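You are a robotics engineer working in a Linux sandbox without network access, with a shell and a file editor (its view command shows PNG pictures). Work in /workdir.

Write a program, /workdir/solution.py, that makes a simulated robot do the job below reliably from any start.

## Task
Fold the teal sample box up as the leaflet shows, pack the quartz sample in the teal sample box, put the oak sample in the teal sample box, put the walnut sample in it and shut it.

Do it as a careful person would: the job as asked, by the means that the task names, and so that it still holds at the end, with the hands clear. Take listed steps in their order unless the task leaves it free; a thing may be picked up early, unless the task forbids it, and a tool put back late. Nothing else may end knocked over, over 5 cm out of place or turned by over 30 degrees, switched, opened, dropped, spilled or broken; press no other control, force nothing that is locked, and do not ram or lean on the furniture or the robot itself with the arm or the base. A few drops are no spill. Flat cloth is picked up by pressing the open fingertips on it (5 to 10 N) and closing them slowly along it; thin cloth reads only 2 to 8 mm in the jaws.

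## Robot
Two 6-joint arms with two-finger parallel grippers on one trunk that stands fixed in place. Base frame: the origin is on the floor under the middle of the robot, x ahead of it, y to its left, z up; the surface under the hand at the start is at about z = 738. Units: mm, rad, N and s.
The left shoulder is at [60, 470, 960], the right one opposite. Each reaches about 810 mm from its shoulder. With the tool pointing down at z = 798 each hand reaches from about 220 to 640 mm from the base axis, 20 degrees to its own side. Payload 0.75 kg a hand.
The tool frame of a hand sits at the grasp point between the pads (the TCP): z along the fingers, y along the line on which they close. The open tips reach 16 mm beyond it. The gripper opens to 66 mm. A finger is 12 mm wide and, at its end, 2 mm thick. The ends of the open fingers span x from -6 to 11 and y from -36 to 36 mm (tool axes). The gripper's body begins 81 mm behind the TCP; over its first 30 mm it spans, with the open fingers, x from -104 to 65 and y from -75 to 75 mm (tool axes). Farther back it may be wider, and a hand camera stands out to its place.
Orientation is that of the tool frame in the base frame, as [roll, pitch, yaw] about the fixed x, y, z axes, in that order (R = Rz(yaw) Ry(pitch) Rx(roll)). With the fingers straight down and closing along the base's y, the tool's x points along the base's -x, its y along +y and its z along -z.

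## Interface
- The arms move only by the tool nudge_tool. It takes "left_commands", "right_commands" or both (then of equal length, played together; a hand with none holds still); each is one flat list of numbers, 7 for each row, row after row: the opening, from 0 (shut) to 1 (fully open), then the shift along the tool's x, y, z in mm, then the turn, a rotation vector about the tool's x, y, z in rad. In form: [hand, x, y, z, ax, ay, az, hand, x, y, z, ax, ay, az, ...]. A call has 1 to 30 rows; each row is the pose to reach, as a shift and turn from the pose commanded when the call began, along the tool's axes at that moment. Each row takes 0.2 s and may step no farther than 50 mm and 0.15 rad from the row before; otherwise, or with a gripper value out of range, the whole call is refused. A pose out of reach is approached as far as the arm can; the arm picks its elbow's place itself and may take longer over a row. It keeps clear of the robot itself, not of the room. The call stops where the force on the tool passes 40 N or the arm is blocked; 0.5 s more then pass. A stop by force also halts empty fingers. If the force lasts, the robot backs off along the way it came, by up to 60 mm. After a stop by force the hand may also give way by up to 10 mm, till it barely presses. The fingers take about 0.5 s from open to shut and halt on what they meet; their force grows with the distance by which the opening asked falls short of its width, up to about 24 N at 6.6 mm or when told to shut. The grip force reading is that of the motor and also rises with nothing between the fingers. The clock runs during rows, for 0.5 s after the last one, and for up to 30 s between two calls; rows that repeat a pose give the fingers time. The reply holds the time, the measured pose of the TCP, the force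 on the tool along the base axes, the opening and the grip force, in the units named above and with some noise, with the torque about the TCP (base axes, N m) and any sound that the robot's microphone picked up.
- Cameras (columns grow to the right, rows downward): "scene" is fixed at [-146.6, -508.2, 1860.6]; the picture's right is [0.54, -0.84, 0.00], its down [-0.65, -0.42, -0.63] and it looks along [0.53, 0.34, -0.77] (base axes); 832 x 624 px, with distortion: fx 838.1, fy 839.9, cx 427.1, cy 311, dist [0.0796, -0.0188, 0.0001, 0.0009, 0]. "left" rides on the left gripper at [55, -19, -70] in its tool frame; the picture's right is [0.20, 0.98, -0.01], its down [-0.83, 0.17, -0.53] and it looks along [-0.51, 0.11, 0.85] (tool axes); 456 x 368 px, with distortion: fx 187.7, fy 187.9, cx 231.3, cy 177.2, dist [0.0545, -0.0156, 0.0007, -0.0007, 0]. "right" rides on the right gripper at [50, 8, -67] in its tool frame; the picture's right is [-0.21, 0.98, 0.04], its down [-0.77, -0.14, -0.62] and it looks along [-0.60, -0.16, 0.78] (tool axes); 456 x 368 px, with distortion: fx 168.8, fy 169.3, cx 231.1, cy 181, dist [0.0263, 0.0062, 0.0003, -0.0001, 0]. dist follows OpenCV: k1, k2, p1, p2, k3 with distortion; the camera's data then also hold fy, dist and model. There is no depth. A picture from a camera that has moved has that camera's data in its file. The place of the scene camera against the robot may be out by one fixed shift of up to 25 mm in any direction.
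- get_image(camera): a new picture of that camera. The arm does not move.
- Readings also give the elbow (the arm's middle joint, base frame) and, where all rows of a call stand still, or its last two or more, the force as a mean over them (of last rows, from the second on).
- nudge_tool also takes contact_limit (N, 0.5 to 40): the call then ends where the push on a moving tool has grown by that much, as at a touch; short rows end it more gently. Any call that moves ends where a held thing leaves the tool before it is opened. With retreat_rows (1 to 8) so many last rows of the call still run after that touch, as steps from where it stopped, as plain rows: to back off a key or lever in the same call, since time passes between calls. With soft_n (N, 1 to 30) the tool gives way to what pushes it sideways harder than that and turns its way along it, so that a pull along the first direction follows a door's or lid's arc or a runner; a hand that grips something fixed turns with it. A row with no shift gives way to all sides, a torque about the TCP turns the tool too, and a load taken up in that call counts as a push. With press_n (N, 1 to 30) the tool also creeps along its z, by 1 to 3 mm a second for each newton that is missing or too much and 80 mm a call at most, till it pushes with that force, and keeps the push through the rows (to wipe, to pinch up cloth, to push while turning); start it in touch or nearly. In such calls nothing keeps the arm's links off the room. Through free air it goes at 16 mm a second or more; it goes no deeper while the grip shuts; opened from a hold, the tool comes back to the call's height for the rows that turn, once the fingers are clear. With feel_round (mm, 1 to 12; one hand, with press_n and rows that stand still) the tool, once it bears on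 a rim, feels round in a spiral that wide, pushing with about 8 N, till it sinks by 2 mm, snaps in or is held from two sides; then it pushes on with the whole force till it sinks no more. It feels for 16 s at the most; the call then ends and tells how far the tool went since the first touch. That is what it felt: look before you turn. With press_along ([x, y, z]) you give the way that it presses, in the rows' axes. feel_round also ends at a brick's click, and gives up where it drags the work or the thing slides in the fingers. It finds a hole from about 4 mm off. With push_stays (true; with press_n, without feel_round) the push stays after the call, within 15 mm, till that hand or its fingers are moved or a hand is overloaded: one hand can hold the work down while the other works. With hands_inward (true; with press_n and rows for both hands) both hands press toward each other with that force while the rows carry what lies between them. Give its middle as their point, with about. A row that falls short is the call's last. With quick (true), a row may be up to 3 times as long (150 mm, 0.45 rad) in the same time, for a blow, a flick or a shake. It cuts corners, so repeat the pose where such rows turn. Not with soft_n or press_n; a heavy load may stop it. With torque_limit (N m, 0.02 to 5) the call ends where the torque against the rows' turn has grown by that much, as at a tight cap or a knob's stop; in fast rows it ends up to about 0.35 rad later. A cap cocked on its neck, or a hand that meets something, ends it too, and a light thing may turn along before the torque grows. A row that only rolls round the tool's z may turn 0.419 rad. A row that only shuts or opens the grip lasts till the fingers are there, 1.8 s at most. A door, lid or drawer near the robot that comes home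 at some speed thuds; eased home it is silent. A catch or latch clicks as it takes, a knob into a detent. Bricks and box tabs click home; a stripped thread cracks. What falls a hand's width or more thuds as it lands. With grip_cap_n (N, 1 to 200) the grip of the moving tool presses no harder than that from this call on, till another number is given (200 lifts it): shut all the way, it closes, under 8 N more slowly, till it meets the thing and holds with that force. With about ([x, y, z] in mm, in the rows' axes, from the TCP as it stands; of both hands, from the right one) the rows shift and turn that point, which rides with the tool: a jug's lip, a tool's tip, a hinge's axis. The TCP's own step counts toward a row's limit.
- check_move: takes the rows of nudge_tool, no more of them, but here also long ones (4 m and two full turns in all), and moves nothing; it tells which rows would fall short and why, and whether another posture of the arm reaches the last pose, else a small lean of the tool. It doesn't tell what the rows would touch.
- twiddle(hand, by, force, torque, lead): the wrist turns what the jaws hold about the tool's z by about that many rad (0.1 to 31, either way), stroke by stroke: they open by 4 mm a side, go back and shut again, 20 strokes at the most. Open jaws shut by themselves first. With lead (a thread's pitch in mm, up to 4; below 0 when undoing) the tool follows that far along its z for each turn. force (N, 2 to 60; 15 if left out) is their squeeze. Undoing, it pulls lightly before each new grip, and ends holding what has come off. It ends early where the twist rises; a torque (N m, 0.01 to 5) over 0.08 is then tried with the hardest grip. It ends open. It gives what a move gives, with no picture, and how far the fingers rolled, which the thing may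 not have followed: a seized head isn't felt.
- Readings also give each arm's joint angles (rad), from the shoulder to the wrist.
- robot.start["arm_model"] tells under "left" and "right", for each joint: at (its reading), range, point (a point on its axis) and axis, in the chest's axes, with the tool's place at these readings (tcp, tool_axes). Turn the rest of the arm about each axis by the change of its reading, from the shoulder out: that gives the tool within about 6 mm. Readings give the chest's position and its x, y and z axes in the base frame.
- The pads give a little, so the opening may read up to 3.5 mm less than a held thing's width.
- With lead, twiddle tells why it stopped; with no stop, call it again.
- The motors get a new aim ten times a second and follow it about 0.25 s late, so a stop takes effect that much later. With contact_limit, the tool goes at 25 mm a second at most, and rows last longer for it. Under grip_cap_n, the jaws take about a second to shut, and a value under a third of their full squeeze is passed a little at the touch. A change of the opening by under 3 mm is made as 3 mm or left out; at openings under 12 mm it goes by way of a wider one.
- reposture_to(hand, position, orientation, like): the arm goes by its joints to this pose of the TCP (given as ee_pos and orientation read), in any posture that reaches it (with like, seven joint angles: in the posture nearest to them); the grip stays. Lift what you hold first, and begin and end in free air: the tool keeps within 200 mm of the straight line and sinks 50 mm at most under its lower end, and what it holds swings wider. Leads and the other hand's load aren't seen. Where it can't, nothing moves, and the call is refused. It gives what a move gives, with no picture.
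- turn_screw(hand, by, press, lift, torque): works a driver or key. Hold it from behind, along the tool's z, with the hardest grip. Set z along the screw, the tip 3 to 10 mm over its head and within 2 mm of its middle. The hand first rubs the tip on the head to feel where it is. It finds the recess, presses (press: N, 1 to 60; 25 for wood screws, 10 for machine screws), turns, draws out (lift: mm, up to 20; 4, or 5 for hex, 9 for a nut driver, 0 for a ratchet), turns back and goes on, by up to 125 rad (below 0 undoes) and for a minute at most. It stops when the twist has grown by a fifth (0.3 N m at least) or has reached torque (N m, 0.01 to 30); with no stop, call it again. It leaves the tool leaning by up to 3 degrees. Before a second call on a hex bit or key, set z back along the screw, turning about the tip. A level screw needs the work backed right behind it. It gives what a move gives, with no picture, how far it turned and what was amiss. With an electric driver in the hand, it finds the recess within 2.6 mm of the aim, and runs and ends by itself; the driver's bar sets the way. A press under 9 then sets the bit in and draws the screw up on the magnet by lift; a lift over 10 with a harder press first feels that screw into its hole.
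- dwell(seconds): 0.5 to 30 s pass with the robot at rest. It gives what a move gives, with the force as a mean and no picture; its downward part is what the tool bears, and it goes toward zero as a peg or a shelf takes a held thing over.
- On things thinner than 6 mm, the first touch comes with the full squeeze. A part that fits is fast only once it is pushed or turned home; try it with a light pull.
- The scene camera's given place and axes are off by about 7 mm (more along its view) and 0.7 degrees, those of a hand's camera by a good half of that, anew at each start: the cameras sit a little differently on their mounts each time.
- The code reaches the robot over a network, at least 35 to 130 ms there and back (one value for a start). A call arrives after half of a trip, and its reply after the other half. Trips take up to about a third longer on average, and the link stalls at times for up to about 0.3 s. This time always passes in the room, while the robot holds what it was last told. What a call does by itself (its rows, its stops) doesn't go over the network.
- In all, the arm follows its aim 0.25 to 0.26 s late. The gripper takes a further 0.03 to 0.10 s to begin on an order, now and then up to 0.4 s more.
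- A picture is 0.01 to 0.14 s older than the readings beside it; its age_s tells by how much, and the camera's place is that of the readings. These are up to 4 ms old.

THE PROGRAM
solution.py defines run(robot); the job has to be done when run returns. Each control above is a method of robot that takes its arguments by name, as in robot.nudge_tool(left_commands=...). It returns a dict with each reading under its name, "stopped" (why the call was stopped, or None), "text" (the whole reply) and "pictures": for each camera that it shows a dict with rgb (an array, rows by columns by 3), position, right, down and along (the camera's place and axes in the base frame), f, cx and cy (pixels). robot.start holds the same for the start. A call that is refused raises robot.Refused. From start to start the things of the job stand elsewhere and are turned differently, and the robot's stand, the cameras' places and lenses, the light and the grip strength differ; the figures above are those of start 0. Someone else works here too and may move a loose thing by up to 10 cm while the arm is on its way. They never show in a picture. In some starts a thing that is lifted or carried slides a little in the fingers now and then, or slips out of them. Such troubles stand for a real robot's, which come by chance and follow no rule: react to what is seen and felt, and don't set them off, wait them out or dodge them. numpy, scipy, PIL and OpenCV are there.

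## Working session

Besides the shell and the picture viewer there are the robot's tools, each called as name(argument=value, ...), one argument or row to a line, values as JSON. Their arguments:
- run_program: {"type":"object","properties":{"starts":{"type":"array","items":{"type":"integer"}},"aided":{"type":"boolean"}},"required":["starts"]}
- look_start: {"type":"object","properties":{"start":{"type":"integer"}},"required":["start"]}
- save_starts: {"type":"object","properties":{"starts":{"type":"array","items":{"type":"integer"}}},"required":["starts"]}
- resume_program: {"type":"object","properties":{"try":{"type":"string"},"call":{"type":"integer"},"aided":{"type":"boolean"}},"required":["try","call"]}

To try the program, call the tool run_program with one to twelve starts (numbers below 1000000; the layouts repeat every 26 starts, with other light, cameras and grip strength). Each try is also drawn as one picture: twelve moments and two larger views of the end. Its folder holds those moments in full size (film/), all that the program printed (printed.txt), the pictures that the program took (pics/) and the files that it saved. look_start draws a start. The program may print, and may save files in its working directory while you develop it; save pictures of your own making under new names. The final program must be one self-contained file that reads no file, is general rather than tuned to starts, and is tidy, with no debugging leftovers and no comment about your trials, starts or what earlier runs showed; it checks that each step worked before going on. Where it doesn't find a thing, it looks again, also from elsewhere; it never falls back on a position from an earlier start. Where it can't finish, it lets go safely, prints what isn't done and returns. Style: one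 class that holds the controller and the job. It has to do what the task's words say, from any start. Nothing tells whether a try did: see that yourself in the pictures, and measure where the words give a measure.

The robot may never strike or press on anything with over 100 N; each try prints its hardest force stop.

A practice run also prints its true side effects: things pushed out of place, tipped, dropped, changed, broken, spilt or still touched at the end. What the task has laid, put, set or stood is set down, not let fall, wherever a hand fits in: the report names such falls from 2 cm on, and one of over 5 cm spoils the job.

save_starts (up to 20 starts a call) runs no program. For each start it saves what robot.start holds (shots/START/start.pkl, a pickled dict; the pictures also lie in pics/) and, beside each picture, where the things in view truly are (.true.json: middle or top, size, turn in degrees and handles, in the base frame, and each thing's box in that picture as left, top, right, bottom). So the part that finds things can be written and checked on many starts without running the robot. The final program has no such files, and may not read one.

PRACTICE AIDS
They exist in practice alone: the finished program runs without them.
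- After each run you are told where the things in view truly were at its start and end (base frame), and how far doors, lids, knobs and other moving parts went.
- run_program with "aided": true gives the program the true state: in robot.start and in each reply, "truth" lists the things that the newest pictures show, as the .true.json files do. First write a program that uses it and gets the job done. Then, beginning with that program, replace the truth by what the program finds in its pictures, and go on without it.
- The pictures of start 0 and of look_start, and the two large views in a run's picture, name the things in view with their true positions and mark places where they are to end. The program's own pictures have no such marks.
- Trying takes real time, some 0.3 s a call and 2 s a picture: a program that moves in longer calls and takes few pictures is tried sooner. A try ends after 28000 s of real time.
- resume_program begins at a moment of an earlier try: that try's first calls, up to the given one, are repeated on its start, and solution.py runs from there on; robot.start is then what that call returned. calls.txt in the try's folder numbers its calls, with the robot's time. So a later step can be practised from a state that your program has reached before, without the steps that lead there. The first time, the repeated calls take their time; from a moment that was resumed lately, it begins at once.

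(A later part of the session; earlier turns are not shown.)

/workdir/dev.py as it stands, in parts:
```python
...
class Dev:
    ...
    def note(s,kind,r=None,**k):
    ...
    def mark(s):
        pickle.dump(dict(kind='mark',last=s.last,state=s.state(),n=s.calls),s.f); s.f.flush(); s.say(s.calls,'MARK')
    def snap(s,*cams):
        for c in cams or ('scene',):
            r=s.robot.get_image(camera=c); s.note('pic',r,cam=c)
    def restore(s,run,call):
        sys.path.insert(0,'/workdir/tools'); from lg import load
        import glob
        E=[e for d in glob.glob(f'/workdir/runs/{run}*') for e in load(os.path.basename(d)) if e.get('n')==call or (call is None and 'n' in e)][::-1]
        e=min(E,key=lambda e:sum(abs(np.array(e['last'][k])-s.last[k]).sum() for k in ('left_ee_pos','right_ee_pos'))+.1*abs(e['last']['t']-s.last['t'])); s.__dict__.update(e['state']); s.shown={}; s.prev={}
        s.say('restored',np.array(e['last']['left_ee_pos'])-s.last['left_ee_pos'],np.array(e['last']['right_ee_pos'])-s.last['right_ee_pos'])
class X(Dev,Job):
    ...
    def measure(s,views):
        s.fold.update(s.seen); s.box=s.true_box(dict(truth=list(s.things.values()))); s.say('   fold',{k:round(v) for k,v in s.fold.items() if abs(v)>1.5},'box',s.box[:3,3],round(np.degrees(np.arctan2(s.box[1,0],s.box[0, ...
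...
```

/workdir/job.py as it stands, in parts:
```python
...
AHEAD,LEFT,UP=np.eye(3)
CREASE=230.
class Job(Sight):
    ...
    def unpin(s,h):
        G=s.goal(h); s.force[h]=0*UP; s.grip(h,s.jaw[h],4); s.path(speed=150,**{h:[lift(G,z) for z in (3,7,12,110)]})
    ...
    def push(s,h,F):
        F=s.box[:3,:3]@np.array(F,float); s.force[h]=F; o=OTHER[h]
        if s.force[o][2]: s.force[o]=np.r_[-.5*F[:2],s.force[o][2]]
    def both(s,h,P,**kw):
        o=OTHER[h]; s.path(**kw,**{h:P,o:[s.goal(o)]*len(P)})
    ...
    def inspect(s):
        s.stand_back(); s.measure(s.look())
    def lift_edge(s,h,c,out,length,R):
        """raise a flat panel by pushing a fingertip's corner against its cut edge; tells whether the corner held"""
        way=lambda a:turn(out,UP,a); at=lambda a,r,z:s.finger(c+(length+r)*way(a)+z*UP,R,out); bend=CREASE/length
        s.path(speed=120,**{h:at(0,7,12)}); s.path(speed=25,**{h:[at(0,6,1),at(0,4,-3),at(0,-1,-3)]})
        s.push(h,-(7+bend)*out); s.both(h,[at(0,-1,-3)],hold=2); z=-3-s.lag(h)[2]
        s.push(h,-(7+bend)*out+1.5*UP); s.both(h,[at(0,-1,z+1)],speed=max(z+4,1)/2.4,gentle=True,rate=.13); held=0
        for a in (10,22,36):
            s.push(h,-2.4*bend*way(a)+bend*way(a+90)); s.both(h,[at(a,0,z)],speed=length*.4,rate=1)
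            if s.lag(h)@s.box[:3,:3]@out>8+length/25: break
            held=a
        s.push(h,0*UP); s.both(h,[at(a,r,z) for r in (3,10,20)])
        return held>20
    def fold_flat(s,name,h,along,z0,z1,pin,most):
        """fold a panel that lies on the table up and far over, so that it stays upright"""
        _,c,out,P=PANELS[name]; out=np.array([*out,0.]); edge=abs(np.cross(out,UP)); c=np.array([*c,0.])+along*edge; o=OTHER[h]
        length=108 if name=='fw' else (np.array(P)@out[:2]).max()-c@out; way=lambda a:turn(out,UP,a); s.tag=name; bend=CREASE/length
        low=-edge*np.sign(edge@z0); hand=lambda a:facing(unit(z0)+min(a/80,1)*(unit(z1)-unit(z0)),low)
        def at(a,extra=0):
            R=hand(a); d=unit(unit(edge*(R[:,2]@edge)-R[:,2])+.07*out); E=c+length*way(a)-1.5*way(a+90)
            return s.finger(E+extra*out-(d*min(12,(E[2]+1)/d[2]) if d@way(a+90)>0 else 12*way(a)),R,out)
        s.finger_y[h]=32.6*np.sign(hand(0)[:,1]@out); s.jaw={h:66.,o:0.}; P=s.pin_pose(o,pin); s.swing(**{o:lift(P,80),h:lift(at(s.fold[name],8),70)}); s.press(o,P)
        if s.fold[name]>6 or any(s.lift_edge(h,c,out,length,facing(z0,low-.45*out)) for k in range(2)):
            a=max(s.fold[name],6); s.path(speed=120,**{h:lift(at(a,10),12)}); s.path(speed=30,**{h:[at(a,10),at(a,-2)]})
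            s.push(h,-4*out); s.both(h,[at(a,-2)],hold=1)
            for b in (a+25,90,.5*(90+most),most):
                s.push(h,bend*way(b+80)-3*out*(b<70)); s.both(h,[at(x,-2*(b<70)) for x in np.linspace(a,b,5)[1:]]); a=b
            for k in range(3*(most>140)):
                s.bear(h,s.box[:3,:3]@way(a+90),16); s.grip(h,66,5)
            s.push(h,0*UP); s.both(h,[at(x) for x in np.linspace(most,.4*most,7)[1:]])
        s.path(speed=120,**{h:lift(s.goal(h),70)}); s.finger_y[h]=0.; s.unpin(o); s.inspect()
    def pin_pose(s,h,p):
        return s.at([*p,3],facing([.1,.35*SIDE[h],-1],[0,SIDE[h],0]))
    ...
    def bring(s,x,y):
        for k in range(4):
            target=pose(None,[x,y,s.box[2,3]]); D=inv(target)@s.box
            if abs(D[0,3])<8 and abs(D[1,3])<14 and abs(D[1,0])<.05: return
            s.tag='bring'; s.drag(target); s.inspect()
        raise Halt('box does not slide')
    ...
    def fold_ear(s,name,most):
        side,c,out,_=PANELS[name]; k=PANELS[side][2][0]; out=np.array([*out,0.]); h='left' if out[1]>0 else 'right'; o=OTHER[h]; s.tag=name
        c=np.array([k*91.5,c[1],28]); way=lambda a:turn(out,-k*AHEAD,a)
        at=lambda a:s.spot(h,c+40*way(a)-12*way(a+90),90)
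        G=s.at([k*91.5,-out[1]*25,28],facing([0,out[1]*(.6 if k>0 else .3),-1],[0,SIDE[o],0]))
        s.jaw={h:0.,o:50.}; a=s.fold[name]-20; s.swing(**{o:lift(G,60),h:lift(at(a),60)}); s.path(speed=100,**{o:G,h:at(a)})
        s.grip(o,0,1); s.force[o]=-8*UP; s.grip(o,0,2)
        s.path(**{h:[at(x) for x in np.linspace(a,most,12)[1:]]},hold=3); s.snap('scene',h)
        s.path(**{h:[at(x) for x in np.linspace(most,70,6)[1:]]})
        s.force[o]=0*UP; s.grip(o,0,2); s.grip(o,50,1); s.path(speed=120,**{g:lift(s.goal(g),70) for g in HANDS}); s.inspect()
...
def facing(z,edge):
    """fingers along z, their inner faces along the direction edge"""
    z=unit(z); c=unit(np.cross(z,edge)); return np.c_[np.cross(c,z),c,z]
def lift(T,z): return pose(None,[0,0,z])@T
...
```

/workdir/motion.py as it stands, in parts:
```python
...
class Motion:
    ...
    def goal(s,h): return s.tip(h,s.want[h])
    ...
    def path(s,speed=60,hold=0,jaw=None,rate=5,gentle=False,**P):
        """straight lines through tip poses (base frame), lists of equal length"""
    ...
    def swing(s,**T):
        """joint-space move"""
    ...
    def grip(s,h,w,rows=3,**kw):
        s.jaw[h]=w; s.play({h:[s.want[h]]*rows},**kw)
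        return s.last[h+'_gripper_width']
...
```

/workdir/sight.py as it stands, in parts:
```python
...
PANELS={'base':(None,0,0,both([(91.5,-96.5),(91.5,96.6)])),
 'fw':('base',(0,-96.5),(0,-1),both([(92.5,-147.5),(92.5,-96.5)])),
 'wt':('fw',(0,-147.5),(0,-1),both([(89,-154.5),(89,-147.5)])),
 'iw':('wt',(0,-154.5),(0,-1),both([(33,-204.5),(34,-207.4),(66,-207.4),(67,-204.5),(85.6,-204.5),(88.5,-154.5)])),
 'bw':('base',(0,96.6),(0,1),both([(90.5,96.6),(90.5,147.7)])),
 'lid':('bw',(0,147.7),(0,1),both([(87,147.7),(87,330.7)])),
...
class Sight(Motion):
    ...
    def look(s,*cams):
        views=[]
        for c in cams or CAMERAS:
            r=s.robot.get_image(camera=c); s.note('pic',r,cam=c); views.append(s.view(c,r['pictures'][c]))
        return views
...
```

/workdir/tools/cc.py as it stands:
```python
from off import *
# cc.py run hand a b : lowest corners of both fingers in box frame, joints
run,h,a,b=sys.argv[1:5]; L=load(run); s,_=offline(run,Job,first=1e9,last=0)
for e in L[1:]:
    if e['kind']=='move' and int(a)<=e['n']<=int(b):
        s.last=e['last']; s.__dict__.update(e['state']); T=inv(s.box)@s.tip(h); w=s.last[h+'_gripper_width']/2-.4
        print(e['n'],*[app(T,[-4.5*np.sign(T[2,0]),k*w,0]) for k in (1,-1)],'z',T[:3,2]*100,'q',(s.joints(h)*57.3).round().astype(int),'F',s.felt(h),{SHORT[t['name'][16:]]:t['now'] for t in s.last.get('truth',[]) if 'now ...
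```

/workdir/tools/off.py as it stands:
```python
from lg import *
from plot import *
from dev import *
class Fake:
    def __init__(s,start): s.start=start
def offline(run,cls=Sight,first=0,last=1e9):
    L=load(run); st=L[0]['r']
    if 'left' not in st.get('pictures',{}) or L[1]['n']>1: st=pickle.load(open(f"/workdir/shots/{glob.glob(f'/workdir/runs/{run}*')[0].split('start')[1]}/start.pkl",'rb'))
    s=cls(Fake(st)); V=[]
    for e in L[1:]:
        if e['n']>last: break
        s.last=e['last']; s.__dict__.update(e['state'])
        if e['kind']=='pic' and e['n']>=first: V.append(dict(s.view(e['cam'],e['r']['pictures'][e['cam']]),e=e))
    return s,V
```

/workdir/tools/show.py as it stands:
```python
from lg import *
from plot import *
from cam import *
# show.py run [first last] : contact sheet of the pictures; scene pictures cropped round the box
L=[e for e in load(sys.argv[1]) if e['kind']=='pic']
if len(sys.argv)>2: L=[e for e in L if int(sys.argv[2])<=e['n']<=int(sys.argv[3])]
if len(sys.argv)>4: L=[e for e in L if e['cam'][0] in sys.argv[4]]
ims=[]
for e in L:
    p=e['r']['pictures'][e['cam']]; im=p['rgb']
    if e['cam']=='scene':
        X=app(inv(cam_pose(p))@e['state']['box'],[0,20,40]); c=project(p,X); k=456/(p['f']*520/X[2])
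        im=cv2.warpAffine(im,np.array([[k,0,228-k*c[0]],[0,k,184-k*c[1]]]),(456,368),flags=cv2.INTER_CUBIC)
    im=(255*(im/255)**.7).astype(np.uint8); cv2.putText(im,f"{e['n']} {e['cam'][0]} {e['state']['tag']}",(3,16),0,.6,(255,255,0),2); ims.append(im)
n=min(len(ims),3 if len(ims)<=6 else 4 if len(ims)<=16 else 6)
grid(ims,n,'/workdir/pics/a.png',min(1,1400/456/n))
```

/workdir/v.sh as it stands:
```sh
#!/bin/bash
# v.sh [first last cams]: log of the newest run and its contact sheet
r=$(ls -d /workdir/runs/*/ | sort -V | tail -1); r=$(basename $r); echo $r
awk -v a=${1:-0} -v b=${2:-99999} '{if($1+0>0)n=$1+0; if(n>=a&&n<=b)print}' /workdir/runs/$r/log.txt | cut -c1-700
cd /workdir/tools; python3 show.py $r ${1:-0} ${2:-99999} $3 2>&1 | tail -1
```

resume_program(
  try="047_start19",
  call=293,
  aided=true,
)

```text
start 19: the program ran to its end; ended at 486 s after 27 calls; force stops 1, the hardest at 40 N; side effects: sample box is still touched; sample box inner is still touched; picture: runs/053_start19/film.png
truly, at the start (base frame, mm): teal sample box middle [288.0, -67.0, 750.0], turned 15.0 degrees; quartz sample middle [581.0, -213.0, 759.0], turned -159.0 degrees; teal sample box inside top [288.0, -65.0, 752.0], turned 15.0 degrees; oak sample middle [245.0, -330.0, 759.0], turned 161.0 degrees; walnut sample middle [474.0, -443.0, 759.0], turned 27.0 degrees; teal sample box right side middle [402.0, -37.0, 750.0], turned to 0.0 degrees (shut 90.0, open 0.0); teal sample box right back ear middle [370.0, 81.0, 750.0], turned to 0.0 degrees (shut 90.0, open 0.0); teal sample box back wall middle [257.0, 51.0, 750.0], turned to -0.0 degrees (shut 90.0, open 0.0); teal sample box right front ear middle [433.0, -156.0, 750.0], turned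 to -0.0 degrees (shut 90.0, open 0.0); teal sample box front wall middle [319.0, -185.0, 750.0], turned to -0.0 degrees (shut 90.0, open 0.0); teal sample box left side middle [175.0, -97.0, 750.0], turned to 0.0 degrees (shut 90.0, open 0.0); teal sample box right lid wing middle [330.0, 195.0, 750.0], turned to 0.0 degrees (shut 90.0, open 0.0); teal sample box wall top middle [327.0, -213.0, 750.0], turned to -0.0 degrees (shut 90.0, open 0.0); teal sample box lid middle [227.0, 165.0, 750.0], turned to 0.0 degrees (shut 90.0, open 0.0); teal sample box inner wall middle [334.0, -241.0, 750.0], turned to 0.0 degrees (shut 90.0, open 0.0); teal sample box left front ear middle [206.0, -215.0, 750.0], turned to -0.0 degrees (shut 90.0, open 0.0)
truly, at the end (base frame, mm): teal sample box middle [430.0, 10.0, 750.0], turned 0.0 degrees; quartz sample middle [581.0, -213.0, 759.0], turned -159.0 degrees; teal sample box inside top [430.0, 11.0, 752.0], turned 0.0 degrees; oak sample middle [245.0, -330.0, 759.0], turned 161.0 degrees; walnut sample middle [474.0, -443.0, 759.0], turned 27.0 degrees; teal sample box wall top middle [431.0, -83.0, 802.0], turned to 75.5 degrees (shut 90.0, open 0.0); teal sample box front wall middle [431.0, -87.0, 776.0], turned to 90.7 degrees (shut 90.0, open 0.0); teal sample box inner wall middle [431.0, -55.0, 808.0], turned to 3.2 degrees (shut 90.0, open 0.0); teal sample box back wall middle [429.0, 132.0, 750.0], turned to 0.0 degrees (shut 90.0, open 0.0); teal sample box right side middle [522.0, 11.0, 776.0], turned to 88.3 degrees (shut 90.0, open 0.0); teal sample box left side middle [338.0, 9.0, 776.0], turned to 88.3 degrees (shut 90.0, open 0.0); teal sample box left back ear middle [331.0, 130.0, 776.0], turned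 to -11.7 degrees (shut 90.0, open 0.0); teal sample box right back ear middle [533.0, 130.0, 776.0], turned to -24.3 degrees (shut 90.0, open 0.0); teal sample box lid middle [428.0, 249.0, 750.0], turned to -0.0 degrees (shut 90.0, open 0.0); teal sample box right lid wing middle [535.0, 253.0, 750.0], turned to 0.0 degrees (shut 90.0, open 0.0); teal sample box left lid wing middle [321.0, 252.0, 750.0], turned to 0.1 degrees (shut 90.0, open 0.0)
truly, parts that move: teal sample box right side turns from 90 (shut) to 0 (open) degrees: 0 at the start, 0 to 88.3 on the way, 88.3 at the end; teal sample box right back ear turns from 90 (shut) to 0 (open) degrees: 0 at the start, -24.3 to 0 on the way, -24.3 at the end; teal sample box back wall turns from 90 (shut) to 0 (open) degrees: -0 at the start, -0 to -0 on the way, 0 at the end; teal sample box right front ear turns from 90 (shut) to 0 (open) degrees: -0 at the start, -0 to 138.4 on the way, 96.5 at the end; teal sample box front wall turns from 90 (shut) to 0 (open) degrees: -0 at the start, -0 to 93.5 on the way, 90.7 at the end; teal sample box left side turns from 90 (shut) to 0 (open) degrees: 0 at the start, 0 to 88.3 on the way, 88.3 at the end; teal sample box right lid wing turns from 90 (shut) to 0 (open) degrees: 0 at the start, 0 to 0 on the way, 0 at the end; teal sample box wall top turns from 90 (shut) to 0 (open) degrees: -0 at the start, -0 to 78.5 on the way, 75.5 at the end
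```

```bash
cd /workdir && ./v.sh 303
```

```text
053_start19
303 roll L(2 50 2.5|2 0 -2|w0 F-2 0 -25) R(-1 -90 52.6|-1 1 0|w30 F4 6 -26) wt=63 Lfe=112 Rfe=131 Rs=84
304 roll L(2 50 2.5|2 0 -2|w0 F-2 2 -25) R(-1 -90 51.8|-1 0 4|w30 F8 7 -37) wt=68 Rfe=124 Ls=83
305 roll R(1 -97 58.0|1 -1 2|w30 F2 1 -4) wt=52 iw=5 fw=89 Rfe=94 Lfe=94
306 roll R(4 -104 57.9|4 -2 2|w30 F2 2 -3) wt=49 fw=86 Rfe=89 Lfe=89
307 roll R(4 -100 51.7|4 -3 0|w31 F0 0 -18) wt=67 fw=90 Rfe=98 Lfe=98
308 roll R(4 -98 51.4|4 -5 4|w30 F8 9 -38) iw=9 Ls=85
309 roll R(4 -102 55.8|4 -5 0|w30 F2 3 -1) wt=48 iw=3 Rfe=94 Lfe=94
310 roll R(4 -105 56.2|4 -3 0|w30 F-1 -1 1) wt=45 fw=88 Rfe=90 Lfe=90
311 roll R(5 -102 51.2|5 -6 -1|w30 F6 7 -27) wt=64 fw=91 Rfe=97 Lfe=97
312 roll R(6 -102 50.6|6 -9 3|w30 F8 9 -36) wt=70 iw=6 Rs=86
313 roll L(2 50 2.6|2 0 -1|w0 F-1 1 -28) R(6 -104 54.4|6 -7 -2|w30 F2 4 -2) wt=47 iw=3 Rfe=92 Lfe=92
314 roll R(6 -108 55.2|6 -6 -1|w30 F0 1 0) wt=43 fw=88 Rfe=89 Lfe=89
315 roll R(6 -105 50.8|6 -8 -1|w30 F4 7 -25) wt=61 fw=91 Rfe=94 Lfe=94
316 roll R(7 -104 50.4|7 -11 3|w30 F8 10 -34) wt=70
318 roll L(2 51 2.5|2 1 -2|w0 F1 -1 -31) R(8 -102 50.1|8 -14 6|w26 F15 19 -41) wt=78 Rfe=96 Lfe=96 Ls=87
319 roll L(2 51 2.8|0 0 0|w0 F2 -2 -11) R(9 -99 51.4|0 0 0|w23 F2 2 -10) wt=76 Rs=88 !stopped in row 2 (right hand): the force on the tool passed its limit at 40 N (the readings are from after the stop); the commanded pose is now the measured one
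9999 EXC Halt('stopped in row 2 (right hand): the force on the tool passed its limit at 40 N (the readings are from after the stop); the commanded pose is now the measured one') [('run', 6), ('roll_front', 127), ('both', 52), ('path', 122), ('play', 102)]
```

```bash
cd /workdir
python3 - <<'E'
t=open('job.py').read()
t=t.replace("def fold_flat(s,name,h,along,z0,z1,pin,most):","def fold_flat(s,name,h,along,z0,z1,pin,most,wait=0):")
t=t.replace("for b in (a+25,90,.5*(90+most),most):","for b in np.linspace(a,most,int((most-a)/35)+2)[1:]:")
t=t.replace("""            s.push(h,0*UP); s.both(h,[at(x) for x in np.linspace(most,.4*most,7)[1:]])""","""            s.wait(wait)
            s.push(h,0*UP); s.both(h,[at(x) for x in np.linspace(most,.4*most,7)[1:]])""")
t=t.replace("    def pin_pose(","""    def wait(s,t):
        while t>0: s.last=s.robot.dwell(seconds=min(t,30)); s.note('move'); t-=30
    def pin_pose(""")
open('job.py','w').write(t)
E
cat > solution.py <<'E'
import sys; sys.path.insert(0,'/workdir')
from dev import *
@guarded
def run(s):
    s.restore('034',80); s.fold={n:0. for n in PANELS}; s.finger_y={h:0. for h in HANDS}; s.measure(s.look('scene')); s.quiet=2
    for most,wait in ((122,0),(122,10),(122,30),(122,60),(122,120),(140,30)):
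        s.fold_flat('Rs','right',-60,(-.23,.62,-.75),(0,.6,-.8),(-50,-25),most,wait)
    s.mark()
E
```

```text
(no output)
```

resume_program(
  try="034_start3",
  call=80,
  aided=true,
)

```text
start 3: the program ran to its end; ended at 598 s after 147 calls; force stops 0; side effects: none; picture: runs/054_start3/film.png
truly, at the start (base frame, mm): teal sample box middle [519.0, -188.0, 743.0], turned -6.0 degrees; quartz sample middle [475.0, -613.0, 751.0], turned -165.0 degrees; teal sample box inside top [520.0, -186.0, 744.0], turned -6.0 degrees; oak sample middle [483.0, -448.0, 751.0], turned -161.0 degrees; walnut sample middle [234.0, -670.0, 751.0], turned 19.0 degrees; teal sample box left back ear middle [415.0, -55.0, 743.0], turned to 0.0 degrees (shut 90.0, open 0.0); teal sample box left side middle [403.0, -176.0, 743.0], turned to 0.0 degrees (shut 90.0, open 0.0); teal sample box left lid wing middle [437.0, 64.0, 743.0], turned to 0.0 degrees (shut 90.0, open 0.0); teal sample box back wall middle [532.0, -66.0, 743.0], turned to -0.0 degrees (shut 90.0, open 0.0); teal sample box left front ear middle [391.0, -298.0, 743.0], turned to -0.0 degrees (shut 90.0, open 0.0); teal sample box lid middle [543.0, 50.0, 743.0], turned to 0.0 degrees (shut 90.0, open 0.0); teal sample box inner wall middle [502.0, -367.0, 743.0], turned to 0.0 degrees (shut 90.0, open 0.0); teal sample box wall top middle [505.0, -338.0, 743.0], turned to -0.0 degrees (shut 90.0, open 0.0); teal sample box front wall middle [507.0, -310.0, 743.0], turned to -0.0 degrees (shut 90.0, open 0.0); teal sample box lid flap middle [554.0, 162.0, 743.0], turned to 0.0 degrees (shut 90.0, open 0.0); teal sample box right back ear middle [648.0, -78.0, 743.0],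 turned to 0.0 degrees (shut 90.0, open 0.0)
truly, at the end (base frame, mm): teal sample box middle [421.0, -4.0, 743.0], turned -3.0 degrees; quartz sample middle [475.0, -613.0, 751.0], turned -165.0 degrees; teal sample box inside top [421.0, -2.0, 744.0], turned -3.0 degrees; oak sample middle [483.0, -448.0, 751.0], turned -161.0 degrees; walnut sample middle [234.0, -670.0, 751.0], turned 19.0 degrees; teal sample box front wall middle [415.0, -126.0, 743.0], turned to 0.0 degrees (shut 90.0, open 0.0); teal sample box wall top middle [414.0, -155.0, 743.0], turned to 0.1 degrees (shut 90.0, open 0.0); teal sample box back wall middle [427.0, 118.0, 743.0], turned to -0.0 degrees (shut 90.0, open 0.0); teal sample box lid middle [433.0, 235.0, 743.0], turned to 0.0 degrees (shut 90.0, open 0.0); teal sample box inner wall middle [412.0, -184.0, 743.0], turned to -0.0 degrees (shut 90.0, open 0.0); teal sample box right front ear middle [511.0, -131.0, 768.0], turned to -1.1 degrees (shut 90.0, open 0.0); teal sample box right back ear middle [523.0, 113.0, 768.0], turned to -1.1 degrees (shut 90.0, open 0.0); teal sample box left front ear middle [298.0, -121.0, 743.0], turned to 0.0 degrees (shut 90.0, open 0.0); teal sample box left back ear middle [311.0, 123.0, 743.0], turned to 0.0 degrees (shut 90.0, open 0.0); teal sample box left lid wing middle [327.0, 244.0, 743.0], turned to 0.0 degrees (shut 90.0, open 0.0); teal sample box right side middle [517.0, -9.0, 768.0], turned to 80.9 degrees (shut 90.0, open 0.0)
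truly, parts that move: teal sample box left back ear turns from 90 (shut) to 0 (open) degrees: 0 at the start, 0 to 0 on the way, 0 at the end; teal sample box left side turns from 90 (shut) to 0 (open) degrees: 0 at the start, 0 to 0 on the way, 0 at the end; teal sample box left lid wing turns from 90 (shut) to 0 (open) degrees: 0 at the start, 0 to 0 on the way, 0 at the end; teal sample box back wall turns from 90 (shut) to 0 (open) degrees: -0 at the start, -0 to -0 on the way, -0 at the end; teal sample box left front ear turns from 90 (shut) to 0 (open) degrees: -0 at the start, -0 to 0.1 on the way, 0 at the end; teal sample box lid turns from 90 (shut) to 0 (open) degrees: 0 at the start, 0 to 0 on the way, 0 at the end; teal sample box inner wall turns from 90 (shut) to 0 (open) degrees: 0 at the start, 0 to 0 on the way, -0 at the end; teal sample box wall top turns from 90 (shut) to 0 (open) degrees: -0 at the start, -0 to 0.1 on the way, 0.1 at the end
```

```bash
cd /workdir && ./v.sh
```

```text
054_start3
restored [0.1 0.2 0.1] [ 0.   0.1 -0.1]
   fold {} box [420.3  -4.1 742.1] -1.4
90 Rs R(119 -49 27.5|3 -1 -1|w66 F-13 -1 2) Rs=9
91 Rs R(73 -14 33.7|-40 34 -5|w66 F-1 -3 3) Rs=0
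97 Rs R(118 -49 26.9|2 0 -1|w66 F-14 -2 2) Rs=9
98 Rs L(-51 -24 1.6|-1 1 -2|w0 F6 -1 -28) R(75 -18 32.5|-39 31 -7|w66 F1 0 4) Rs=0
   fold {} box [419.1  -5.1 742.1] -2.3
116 Rs R(119 -49 29.1|3 -1 1|w66 F-13 -1 2) Rs=11
117 Rs R(84 -24 41.0|-30 24 2|w66 F0 1 2) Rs=4
123 Rs R(118 -49 28.1|2 -1 0|w66 F-13 -2 3) Rs=14
124 Rs R(114 -49 39.3|1 0 0|w66 F-15 -3 5) Rs=26
125 Rs R(108 -49 50.1|0 0 0|w66 F-13 -1 -0) Rs=41
126 Rs L(-51 -25 1.4|-1 0 -3|w0 F0 -1 -27) R(125 -49 58.4|1 0 -3|w66 F1 1 -1) Rs=16
130 Rs L(-52 -24 1.4|-2 1 -3|w0 F2 0 -25) R(98 -58 27.3|0 2 2|w66 F-2 2 4) Rs=39
131 Rs R(78 -58 39.6|-2 2 1|w66 F-6 1 7) Rs=68
132 Rs R(58 -59 41.1|0 1 -1|w66 F-8 -3 5) Rs=93
133 Rs R(41 -59 37.4|1 1 1|w66 F-7 -3 0) Rs=120
135 Rs L(-52 -25 1.5|-2 0 -3|w0 F0 -1 -27) R(92 -61 30.8|1 -2 -1|w66 F-2 -2 -1) Rs=71
   fold {'Rs': 71} box [418.4  -5.2 742.1] -2.7
151 Rs R(68 -55 39.4|-6 5 0|w66 F-6 -4 7) Rs=82
152 Rs L(-52 -24 1.5|-2 1 -3|w0 F3 -1 -27) R(52 -57 40.8|-4 3 -1|w66 F-5 -2 5) Rs=104
153 Rs R(38 -58 36.4|-1 2 0|w66 F-7 -4 8) Rs=125
155 Rs L(-52 -25 1.5|-2 0 -3|w0 F1 -1 -27) R(92 -61 30.3|1 -1 -1|w66 F1 1 -0) Rs=75
   fold {'Rs': 75} box [418.4  -5.2 742.1] -2.7
171 Rs R(64 -55 39.5|-6 5 -1|w66 F-4 -2 7) Rs=85
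172 Rs L(-51 -24 1.5|-1 1 -3|w0 F3 -1 -27) R(50 -56 41.0|-5 4 -1|w66 F-2 1 7) Rs=106
173 Rs R(37 -58 37.2|-2 2 0|w66 F-7 -4 4) Rs=125
176 Rs L(-51 -25 1.6|-1 0 -2|w0 F1 -1 -29) R(92 -61 30.3|0 -1 -1|w66 F1 1 1) Rs=75
   fold {'Rs': 75} box [418.4  -5.2 742.1] -2.7
192 Rs R(65 -55 40.9|-5 5 1|w66 F-3 -1 4) Rs=84
193 Rs L(-51 -25 1.5|-1 0 -3|w0 F1 1 -24) R(50 -56 40.7|-5 4 -1|w66 F-5 -2 7) Rs=106
194 Rs R(37 -57 37.0|-2 3 0|w66 F-9 -6 6) Rs=125
199 Rs L(-51 -25 1.6|-1 0 -2|w0 F-1 1 -25) R(93 -61 30.8|1 -1 -1|w66 F0 0 -4) Rs=75
   fold {'Rs': 75} box [417.9  -5.1 742.1] -2.9
215 Rs R(65 -55 39.7|-5 5 -1|w66 F-5 -3 6) Rs=84
216 Rs R(45 -56 40.0|-4 4 -1|w66 F-5 -2 8) Rs=114
217 Rs L(-51 -24 1.5|-1 1 -2|w0 F2 0 -25) R(32 -58 32.6|2 2 4|w66 F-6 -3 2) Rs=135
218 Rs Rfe=-3 Rbe=-3
219 Rs L(-51 -25 1.6|-1 0 -2|w0 F0 -1 -28) R(88 -61 34.6|1 -2 0|w66 F3 3 -0) Rs=81
   fold {'Rs': 81} box [417.9  -5.8 742.1] -3.0
227 MARK
```

```bash
cd /workdir
cat > solution.py <<'E'
import sys; sys.path.insert(0,'/workdir')
from dev import *
@guarded
def run(s):
    s.restore('051',318); h,o='right','left'
    s.unpin(o); R=facing([.2,-.5,-.85],[0,1,0]); T=s.at([-68,-91,56],R)
    s.path(right=s.at([3,-93,11],facing([-.3,0,-1],-AHEAD))); s.grip(h,12,2)
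    s.swing(left=lift(T,40)); s.path(left=lift(T,2))
    for F in (8,14,20,24):
        s.force[o]=-F*UP; s.path(left=lift(T,-F/6),hold=2)
    s.snap('scene',h,o); s.grip(h,0,3); s.grip(h,13,3); s.grip(h,0,3); s.grip(h,13,3)
    s.unpin(o); s.grip(h,40); s.path(speed=120,**{h:lift(s.goal(h),100)}); s.inspect()
    s.mark()
E
```

```text
(no output)
```

resume_program(
  try="051_start19",
  call=318,
  aided=true,
)

```text
start 19: the program ran to its end; ended at 530 s after 27 calls; force stops 0; side effects: none; picture: runs/055_start19/film.png
truly, at the start (base frame, mm): teal sample box middle [288.0, -67.0, 750.0], turned 15.0 degrees; quartz sample middle [581.0, -213.0, 759.0], turned -159.0 degrees; teal sample box inside top [288.0, -65.0, 752.0], turned 15.0 degrees; oak sample middle [245.0, -330.0, 759.0], turned 161.0 degrees; walnut sample middle [474.0, -443.0, 759.0], turned 27.0 degrees; teal sample box right side middle [402.0, -37.0, 750.0], turned to 0.0 degrees (shut 90.0, open 0.0); teal sample box right back ear middle [370.0, 81.0, 750.0], turned to 0.0 degrees (shut 90.0, open 0.0); teal sample box back wall middle [257.0, 51.0, 750.0], turned to -0.0 degrees (shut 90.0, open 0.0); teal sample box right front ear middle [433.0, -156.0, 750.0], turned to -0.0 degrees (shut 90.0, open 0.0); teal sample box front wall middle [319.0, -185.0, 750.0], turned to -0.0 degrees (shut 90.0, open 0.0); teal sample box left side middle [175.0, -97.0, 750.0], turned to 0.0 degrees (shut 90.0, open 0.0); teal sample box right lid wing middle [330.0, 195.0, 750.0], turned to 0.0 degrees (shut 90.0, open 0.0); teal sample box wall top middle [327.0, -213.0, 750.0], turned to -0.0 degrees (shut 90.0, open 0.0); teal sample box lid middle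 [227.0, 165.0, 750.0], turned to 0.0 degrees (shut 90.0, open 0.0); teal sample box inner wall middle [334.0, -241.0, 750.0], turned to 0.0 degrees (shut 90.0, open 0.0); teal sample box left front ear middle [206.0, -215.0, 750.0], turned to -0.0 degrees (shut 90.0, open 0.0)
truly, at the end (base frame, mm): teal sample box middle [432.0, 8.0, 750.0], turned 0.0 degrees; quartz sample middle [581.0, -213.0, 759.0], turned -159.0 degrees; teal sample box inside top [432.0, 10.0, 752.0], turned 0.0 degrees; oak sample middle [245.0, -330.0, 759.0], turned 161.0 degrees; walnut sample middle [474.0, -443.0, 759.0], turned 27.0 degrees; teal sample box wall top middle [431.0, -86.0, 802.0], turned to 83.8 degrees (shut 90.0, open 0.0); teal sample box inner wall middle [431.0, -82.0, 777.0], turned to 95.4 degrees (shut 90.0, open 0.0); teal sample box front wall middle [431.0, -89.0, 776.0], turned to 89.5 degrees (shut 90.0, open 0.0); teal sample box left back ear middle [335.0, 130.0, 776.0], turned to -11.7 degrees (shut 90.0, open 0.0); teal sample box back wall middle [433.0, 130.0, 750.0], turned to -0.1 degrees (shut 90.0, open 0.0); teal sample box lid middle [433.0, 247.0, 750.0], turned to 0.1 degrees (shut 90.0, open 0.0); teal sample box left side middle [340.0, 9.0, 776.0], turned to 88.9 degrees (shut 90.0, open 0.0); teal sample box right back ear middle [536.0, 127.0, 776.0], turned to -24.3 degrees (shut 90.0, open 0.0); teal sample box left lid wing middle [326.0, 251.0, 750.0], turned to 0.1 degrees (shut 90.0, open 0.0); teal sample box right side middle [524.0, 8.0, 776.0], turned to 88.9 degrees (shut 90.0, open 0.0); teal sample box right lid wing middle [540.0, 250.0, 750.0], turned to 0.0 degrees (shut 90.0, open 0.0)
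truly, parts that move: teal sample box right side turns from 90 (shut) to 0 (open) degrees: 0 at the start, 0 to 88.9 on the way, 88.9 at the end; teal sample box right back ear turns from 90 (shut) to 0 (open) degrees: 0 at the start, -24.3 to 0 on the way, -24.3 at the end; teal sample box back wall turns from 90 (shut) to 0 (open) degrees: -0 at the start, -1.7 to -0 on the way, -0.1 at the end; teal sample box right front ear turns from 90 (shut) to 0 (open) degrees: -0 at the start, -0 to 114.7 on the way, 89.6 at the end; teal sample box front wall turns from 90 (shut) to 0 (open) degrees: -0 at the start, -0 to 91.9 on the way, 89.5 at the end; teal sample box left side turns from 90 (shut) to 0 (open) degrees: 0 at the start, 0 to 88.9 on the way, 88.9 at the end; teal sample box right lid wing turns from 90 (shut) to 0 (open) degrees: 0 at the start, 0 to 0 on the way, 0 at the end; teal sample box wall top turns from 90 (shut) to 0 (open) degrees: -0 at the start, -0 to 83.8 on the way, 83.8 at the end
```

```bash
cd /workdir && ./v.sh
```

```text
055_start19
restored [0.1 0.  0.1] [-0.1  0.3 -0.2]
319 roll L(1 50 2.8|1 0 -1|w0 F3 -4 -14) R(3 -94 11.9|3 -1 3|w8 F6 7 -13) fw=90 iw=121 wt=59 Rfe=90 Lfe=90 Rs=88 Ls=88 Lbe=-12 Rbe=-24
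320 roll L(0 49 112.8|0 -1 -1|w0 F-3 4 9)
321 roll R(4 -91 13.6|1 2 3|w8 F0 -1 1) bx=3 by=3 bz=4
322 roll R(4 -92 12.1|1 1 1|w11 F3 3 -11) wt=55 by=1 bz=0
323 roll L(-53 -65 96.6|0 -1 -1|w0 F5 -8 -6)
324 roll L(-68 -93 96.0|0 -2 0|w0 F1 -1 -3)
325 roll L(-68 -91 57.4|0 0 -1|w0 F5 -9 -11)
326 roll L(-69 -92 55.1|-1 -1 0|w0 F3 -5 -17) wt=57
327 roll L(-68 -92 55.0|0 -1 1|w0 F4 -7 -25) iw=118 wt=59 bz=2
328 roll L(-68 -92 54.3|0 -1 2|w0 F4 -7 -30) R(4 -93 11.6|1 0 1|w10 F4 4 -12) iw=109 wt=70
329 roll L(-68 -92 54.2|0 -1 2|w0 F5 -9 -36)
333 roll R(4 -94 11.3|1 -1 0|w8 F3 4 -10) wt=72
334 roll L(-68 -91 52.6|0 0 1|w0 F5 -10 -37) R(5 -94 11.1|2 -1 0|w13 F2 3 -8) iw=96 wt=83 !heard: click, click
335 roll R(5 -94 11.0|2 -1 0|w8 F3 3 -9)
336 roll R(5 -94 11.0|2 -1 0|w13 F3 3 -9)
337 roll L(-68 -92 52.6|0 -1 1|w0 F1 -2 -7)
338 roll L(-69 -91 162.5|-1 0 0|w0 F-5 9 10) bz=0
339 roll R(5 -94 11.0|2 -1 0|w40 F3 3 -9)
340 roll R(6 -92 112.8|3 1 2|w40 F2 3 -5)
341 roll L(-18 124 148.4|1 0 0|w66 F-2 2 2) R(-16 -84 147.2|2 0 1|w66 F0 0 3)
342 roll L(-20 155 149.8|0 0 0|w66 F-2 2 1) R(-17 -96 152.2|3 -1 2|w66 F1 2 0)
   fold {'fw': 90, 'wt': 84, 'iw': 95, 'Ls': 89, 'Lfe': 90, 'Lbe': -12, 'Rs': 89, 'Rfe': 90, 'Rbe': -24} box [438.1   5.5 748.7] -0.6
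345 MARK
```

```bash
cd /workdir
ls runs/046*/; cat runs/046*/solution.py 2>/dev/null; cd tools; python3 cc.py 054_start3 right 84 91 Rs; python3 cc.py 054_start3 right 119 125 Rs; head -30 ../runs/046*/log.txt
```

```text
calls.txt
film
film.png
log.pkl
log.txt
pics
printed.txt
solution.py
import sys; sys.path.insert(0,'/workdir')
from dev import *
@guarded
def run(s):
    s.restore('034',68); s.quiet=1; s.fold={n:0. for n in PANELS}; s.finger_y={h:0. for h in HANDS}; s.measure(s.look('scene'))
    h,o='right','left'; out=AHEAD; c=np.array([91.5,-70,0])
    s.jaw={h:66.,o:0.}; P=s.spot(o,[-50,-40,1.5],90+75*SIDE[h]); was=0
    for lean,side,roll,push in ((12,40,0,10),(12,40,15,10),(14,40,30,10),(14,40,30,15),(12,40,15,15),(12,40,15,7),(12,40,0,7)):
        R=rx(np.radians(side))@facing(turn(-UP,-out,lean),-LEFT); R=min([R@rz(k*np.radians(roll)) for k in (1,-1)],key=lambda R:R[:,0]@out); s.finger_y[h]=32.6*np.sign(R[:,1]@out)
        at=lambda a,r,z=0:s.finger(c+(51+r)*turn(out,UP,a)+z*UP,R,out)
        if not was: s.swing(**{o:lift(P,80),h:at(0,7,70)}); s.press(o,P)
        was=1
        rep=f'lean {lean} side {side} roll {roll} push {push}:'
        for n in range(4):
            s.path(speed=120,**{h:at(0,7,12)})
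            s.measure(s.look('scene')); s.path(speed=25,**{h:[at(0,6,1),at(0,4,-2),at(0,-1,-2)]})
            s.push(h,-push*out); s.both(h,[at(0,-1,-2)],hold=2); z0=app(s.tip(h),[0,s.finger_y[h],0])[2]; z=-2-s.lag(h)[2]; x0=s.lag(h)[0]
            s.push(h,-push*out+1.5*UP); s.both(h,[at(0,-1,z+1)],speed=(z+3)/2.4,gentle=True,rate=.13)
            rep+=' | %.1f %.1f z%.1f'%(x0,s.lag(h)[0],app(s.tip(h),[0,s.finger_y[h],0])[2]-z0)
            for a,p in ((7,push),(7,5),(7,2)):
                s.push(h,-p*out+2.5*UP); s.both(h,[at(a,-1,z)],speed=10); b=s.angles().get('Rs',0)
                slip=app(s.tip(h),[0,s.finger_y[h],0])[2]-z0-np.sin(np.radians(b))*51
                if slip>3 or s.lag(h)[0]>14: rep+=' X'; break
                rep+=' %.0f(%.1f)'%(b,slip)
            s.push(h,0*UP); s.both(h,[at(a,15,z)])
        s.say(s.calls,rep)
84 [ 89.7 -63.5  86.6] [151.6 -63.7  67.8] z [-22.5  62.2 -75. ] q [ 28  65  35  39  76 -63] F [ 1.   0.8 -0.7] {'Rs': 0.0}
85 [ 89.7 -63.5  86.6] [151.6 -63.7  67.8] z [-22.5  62.2 -75. ] q [ 28  65  35  39  76 -63] F [ 1.   0.8 -0.7] {'Rs': 0.0}
86 [ 95.5 -40.3  38.2] [146.6 -64.6   6.8] z [-15.1  64.6 -74.8] q [ 29  67  41  41  64 -43] F [ 2.1  2.4 -3.2] {'Rs': 0.0}
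87 [ 95.6 -41.1  32.1] [146.8 -65.1   1.5] z [-13.6  65.6 -74.2] q [ 29  67  44  43  62 -45] F [-3.  -0.4 -8.2] {'Rs': 0.0}
88 [ 92.4 -39.8  32.6] [143.8 -64.2   1. ] z [-14.6  65.4 -74.3] q [ 30  67  44  43  62 -44] F [-10.3   2.8 -10.9] {'Rs': 0.0}
89 [ 90.8 -40.3  32.6] [142.6 -64.3   1.3] z [-15.5  64.3 -75. ] q [ 30  67  43  42  63 -44] F [-14.9  -2.1   1. ] {'Rs': 0.1}
90 [ 90.2 -40.6  41.4] [141.7 -64.2   9.5] z [-17.2  63.8 -75. ] q [ 30  67  41  41  66 -43] F [-12.8  -0.6   2. ] {'Rs': 9.4}
91 [45.2 -7.5 49.2] [ 96.1 -27.5  14.7] z [-27.   60.7 -74.8] q [ 34  67  40  41  69 -39] F [-0.7 -2.5  2.6] {'Rs': 0.1}
119 [ 94.5 -39.5  36.1] [145.2 -63.8   4. ] z [-17.6  63.  -75.6] q [ 29  67  41  41  65 -41] F [ 1.4  1.4 -0.7] {'Rs': 3.9}
120 [ 94.2 -40.4  33.2] [144.9 -63.9   1.3] z [-16.6  64.9 -74.2] q [ 29  67  44  43  63 -44] F [-0.5  1.2 -9.4] {'Rs': 3.9}
121 [ 92.9 -39.8  33.4] [144.1 -63.6   1.1] z [-16.9  64.7 -74.3] q [ 29  67  44  43  63 -44] F [-11.3   2.   -9.2] {'Rs': 3.9}
122 [ 90.6 -40.2  34.9] [141.9 -63.6   2.3] z [-18.3  63.8 -74.8] q [ 29  67  43  42  64 -43] F [-13.3  -0.7  -1.9] {'Rs': 5.3}
123 [ 89.5 -40.5  42.6] [140.8 -63.6   9.8] z [-19.8  63.1 -75. ] q [ 29  67  41  41  66 -42] F [-13.3  -1.1   2.8] {'Rs': 13.6}
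124 [ 86.4 -40.8  54.3] [137.3 -63.5  20.6] z [-21.9  62.4 -75. ] q [ 29  66  40  41  69 -40] F [-15.   -2.5   5.4] {'Rs': 26.0}
125 [ 79.8 -40.8  65.4] [130.3 -63.5  31.2] z [-23.3  61.6 -75.3] q [ 30  64  42  40  70 -39] F [-12.8  -0.4  -0.2] {'Rs': 40.8}
restored [-0.2 -0.3  0.1] [0.  0.2 0. ]
   fold {} box [420.6  -0.1 740.6] 1.3
   fold {} box [421.   -0.6 740.6] 1.4
   fold {} box [421.   -0.6 740.6] 1.4
   fold {} box [421.   -0.4 740.6] 1.4
   fold {} box [420.8  -0.4 740.6] 1.2
108 lean 12 side 40 roll 0 push 10: | -4.1 -0.0 z0.1 5(-0.0) 5(0.2) X | -2.5 0.0 z0.2 4(-0.7) X | -3.8 0.1 z0.3 4(-0.8) 7(0.0) X | -3.9 -0.5 z0.5 1(-0.2) 5(-0.2) X
   fold {} box [420.8  -0.4 740.6] 1.2
   fold {} box [420.8  -0.4 740.6] 1.2
   fold {} box [420.8  -0.4 740.6] 1.2
   fold {} box [420.8  -0.6 740.6] 1.2
144 lean 12 side 40 roll 15 push 10: | -1.8 -1.6 z0.6 4(-0.5) 5(-0.6) 6(-0.4) | -3.4 -1.5 z1.1 6(-1.0) 6(-0.9) X | -2.3 -1.7 z0.9 6(-0.4) 7(-0.4) 7(-0.4) | -1.6 -1.7 z2.2 6(-0.3) 8(-0.5) X
   fold {} box [420.8  -0.6 740.6] 1.2
   fold {} box [420.6  -0.6 740.6] 1.2
   fold {} box [420.6  -0.6 740.6] 1.2
   fold {} box [420.6  -0.6 740.6] 1.2
180 lean 14 side 40 roll 30 push 10: | -2.9 -2.7 z1.6 7(-0.6) 8(-0.6) 8(-0.5) | -3.4 -2.6 z0.2 8(-0.3) 7(-0.3) 6(-0.3) | -4.3 -2.6 z0.0 4(-0.8) 6(-0.6) 6(-0.7) | -4.9 -2.3 z0.5 8(-0.5) 7(-0.5) 7(-0.4)
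   fold {} box [420.4  -0.6 740.6] 1.0
   fold {} box [420.4  -0.8 740.6] 0.9
   fold {} box [420.4  -0.8 740.6] 0.9
   fold {} box [420.   -1.1 740.6] 0.9
216 lean 14 side 40 roll 30 push 15: | -2.8 -2.5 z-0.1 6(-0.8) 7(-0.7) 7(-0.7) | -2.9 -2.5 z-0.1 4(-0.5) 6(-0.5) 5(-0.6) | -3.4 -2.7 z-0.2 8(-0.7) 7(-0.7) 6(-0.9) | -2.9 -2.5 z0.8 5(-0.5) 5(-0.6) 5(-0.6)
   fold {} box [420.   -1.1 740.6] 0.9
   fold {} box [420.   -1.1 740.6] 0.9
   fold {} box [420.   -1.3 740.6] 0.9
   fold {} box [420.   -1.3 740.6] 0.9
252 lean 12 side 40 roll 15 push 15: | -3.3 -1.0 z0.3 6(-0.7) 6(-0.9) 6(-0.8) | -1.4 -1.1 z0.9 4(-0.4) 4(-0.5) 5(-0.5) | -1.8 -1.2 z-0.0 7(-0.7) 6(-0.8) 5(-1.0) | -1.7 -1.1 z-0.1 5(-0.7) 5(-0.9) 6(0.4)
   fold {} box [420.   -1.3 740.6] 0.9
   fold {} box [419.8  -1.3 740.6] 0.7
   fold {} box [419.8  -1.3 740.6] 0.7
```

```bash
cd /workdir && python3 - <<'E'
t=open('job.py').read()
t=t.replace("s.push(h,-2.4*bend*way(a)+bend*way(a+90))","s.push(h,-(5*bend-5.5)*way(a)+bend*way(a+90))")
t=t.replace("bend=CREASE/length","bend=CREASE/max(length,48)")
t=t.replace("pin,most,wait=0)","pin,most)").replace("            s.wait(wait)\n","")
t=t.replace("""    def wait(s,t):
        while t>0: s.last=s.robot.dwell(seconds=min(t,30)); s.note('move'); t-=30
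""","")
t=t.replace("hold=3); s.snap('scene',h)\n            s.path","hold=3)\n            s.path").replace(",hold=3); s.snap('scene',h)\n        s.path",",hold=3)\n        s.path")
open('job.py','w').write(t)
E
cat > solution.py <<'E'
import sys; sys.path.insert(0,'/workdir')
from dev import *
@guarded
def run(s):
    s.restore('055',345); s.quiet=2
    s.fold_ear('Rbe',160); s.fold_ear('Lbe',160); s.mark()
    s.bring(415,-80); s.mark()
    s.fold_flat('Rw','left',225,(-.24,-.3,-.92),(0,-.3,-.95),(-45,175),170)
    s.fold_flat('Lw','left',225,(.24,-.3,-.92),(0,-.3,-.95),(45,175),170)
    s.fold_flat('flap','left',0,(.3,-.24,-.92),(.2,0,-1),(0,170),170)
    s.mark()
E
```

```text
(no output)
```

resume_program(
  try="055_start19",
  call=345,
  aided=true,
)

```text
start 19: the program ran to its end; ended at 789 s after 147 calls; force stops 0; side effects: none; picture: runs/056_start19/film.png
truly, at the start (base frame, mm): teal sample box middle [288.0, -67.0, 750.0], turned 15.0 degrees; quartz sample middle [581.0, -213.0, 759.0], turned -159.0 degrees; teal sample box inside top [288.0, -65.0, 752.0], turned 15.0 degrees; oak sample middle [245.0, -330.0, 759.0], turned 161.0 degrees; walnut sample middle [474.0, -443.0, 759.0], turned 27.0 degrees; teal sample box right side middle [402.0, -37.0, 750.0], turned to 0.0 degrees (shut 90.0, open 0.0); teal sample box right back ear middle [370.0, 81.0, 750.0], turned to 0.0 degrees (shut 90.0, open 0.0); teal sample box back wall middle [257.0, 51.0, 750.0], turned to -0.0 degrees (shut 90.0, open 0.0); teal sample box right front ear middle [433.0, -156.0, 750.0], turned to -0.0 degrees (shut 90.0, open 0.0); teal sample box front wall middle [319.0, -185.0, 750.0], turned to -0.0 degrees (shut 90.0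, open 0.0); teal sample box left side middle [175.0, -97.0, 750.0], turned to 0.0 degrees (shut 90.0, open 0.0); teal sample box right lid wing middle [330.0, 195.0, 750.0], turned to 0.0 degrees (shut 90.0, open 0.0); teal sample box wall top middle [327.0, -213.0, 750.0], turned to -0.0 degrees (shut 90.0, open 0.0); teal sample box lid middle [227.0, 165.0, 750.0], turned to 0.0 degrees (shut 90.0, open 0.0); teal sample box inner wall middle [334.0, -241.0, 750.0], turned to 0.0 degrees (shut 90.0, open 0.0); teal sample box left front ear middle [206.0, -215.0, 750.0], turned to -0.0 degrees (shut 90.0, open 0.0)
truly, at the end (base frame, mm): teal sample box middle [413.0, -63.0, 750.0], turned -1.0 degrees; quartz sample middle [581.0, -213.0, 759.0], turned -159.0 degrees; teal sample box inside top [413.0, -61.0, 752.0], turned -1.0 degrees; oak sample middle [245.0, -330.0, 759.0], turned 161.0 degrees; walnut sample middle [474.0, -443.0, 759.0], turned 27.0 degrees; teal sample box wall top middle [411.0, -157.0, 802.0], turned to 83.3 degrees (shut 90.0, open 0.0); teal sample box inner wall middle [411.0, -153.0, 777.0], turned to 95.9 degrees (shut 90.0, open 0.0); teal sample box front wall middle [411.0, -160.0, 776.0], turned to 89.5 degrees (shut 90.0, open 0.0); teal sample box left back ear middle [352.0, 38.0, 776.0], turned to 78.1 degrees (shut 90.0, open 0.0); teal sample box back wall middle [416.0, 59.0, 750.0], turned to -0.0 degrees (shut 90.0, open 0.0); teal sample box right back ear middle [479.0, 31.0, 776.0], turned to 84.5 degrees (shut 90.0, open 0.0); teal sample box lid middle [419.0, 176.0, 750.0], turned to 0.0 degrees (shut 90.0, open 0.0); teal sample box left side middle [321.0, -61.0, 776.0], turned to 89.5 degrees (shut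 90.0, open 0.0); teal sample box left lid wing middle [312.0, 182.0, 750.0], turned to 0.1 degrees (shut 90.0, open 0.0); teal sample box right side middle [505.0, -65.0, 776.0], turned to 89.3 degrees (shut 90.0, open 0.0); teal sample box lid flap middle [421.0, 263.0, 771.0], turned to 100.6 degrees (shut 90.0, open 0.0)
truly, parts that move: teal sample box right side turns from 90 (shut) to 0 (open) degrees: 0 at the start, 0 to 89.3 on the way, 89.3 at the end; teal sample box right back ear turns from 90 (shut) to 0 (open) degrees: 0 at the start, -24.3 to 161 on the way, 84.5 at the end; teal sample box back wall turns from 90 (shut) to 0 (open) degrees: -0 at the start, -1.7 to -0 on the way, -0 at the end; teal sample box right front ear turns from 90 (shut) to 0 (open) degrees: -0 at the start, -0 to -0 on the way, -0 at the end; teal sample box front wall turns from 90 (shut) to 0 (open) degrees: -0 at the start, -0 to 90.6 on the way, 89.5 at the end; teal sample box left side turns from 90 (shut) to 0 (open) degrees: 0 at the start, 0 to 89.6 on the way, 89.5 at the end; teal sample box right lid wing turns from 90 (shut) to 0 (open) degrees: 0 at the start, 0 to 17.8 on the way, 4.3 at the end; teal sample box wall top turns from 90 (shut) to 0 (open) degrees: -0 at the start, -0 to 83.8 on the way, 83.3 at the end
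```

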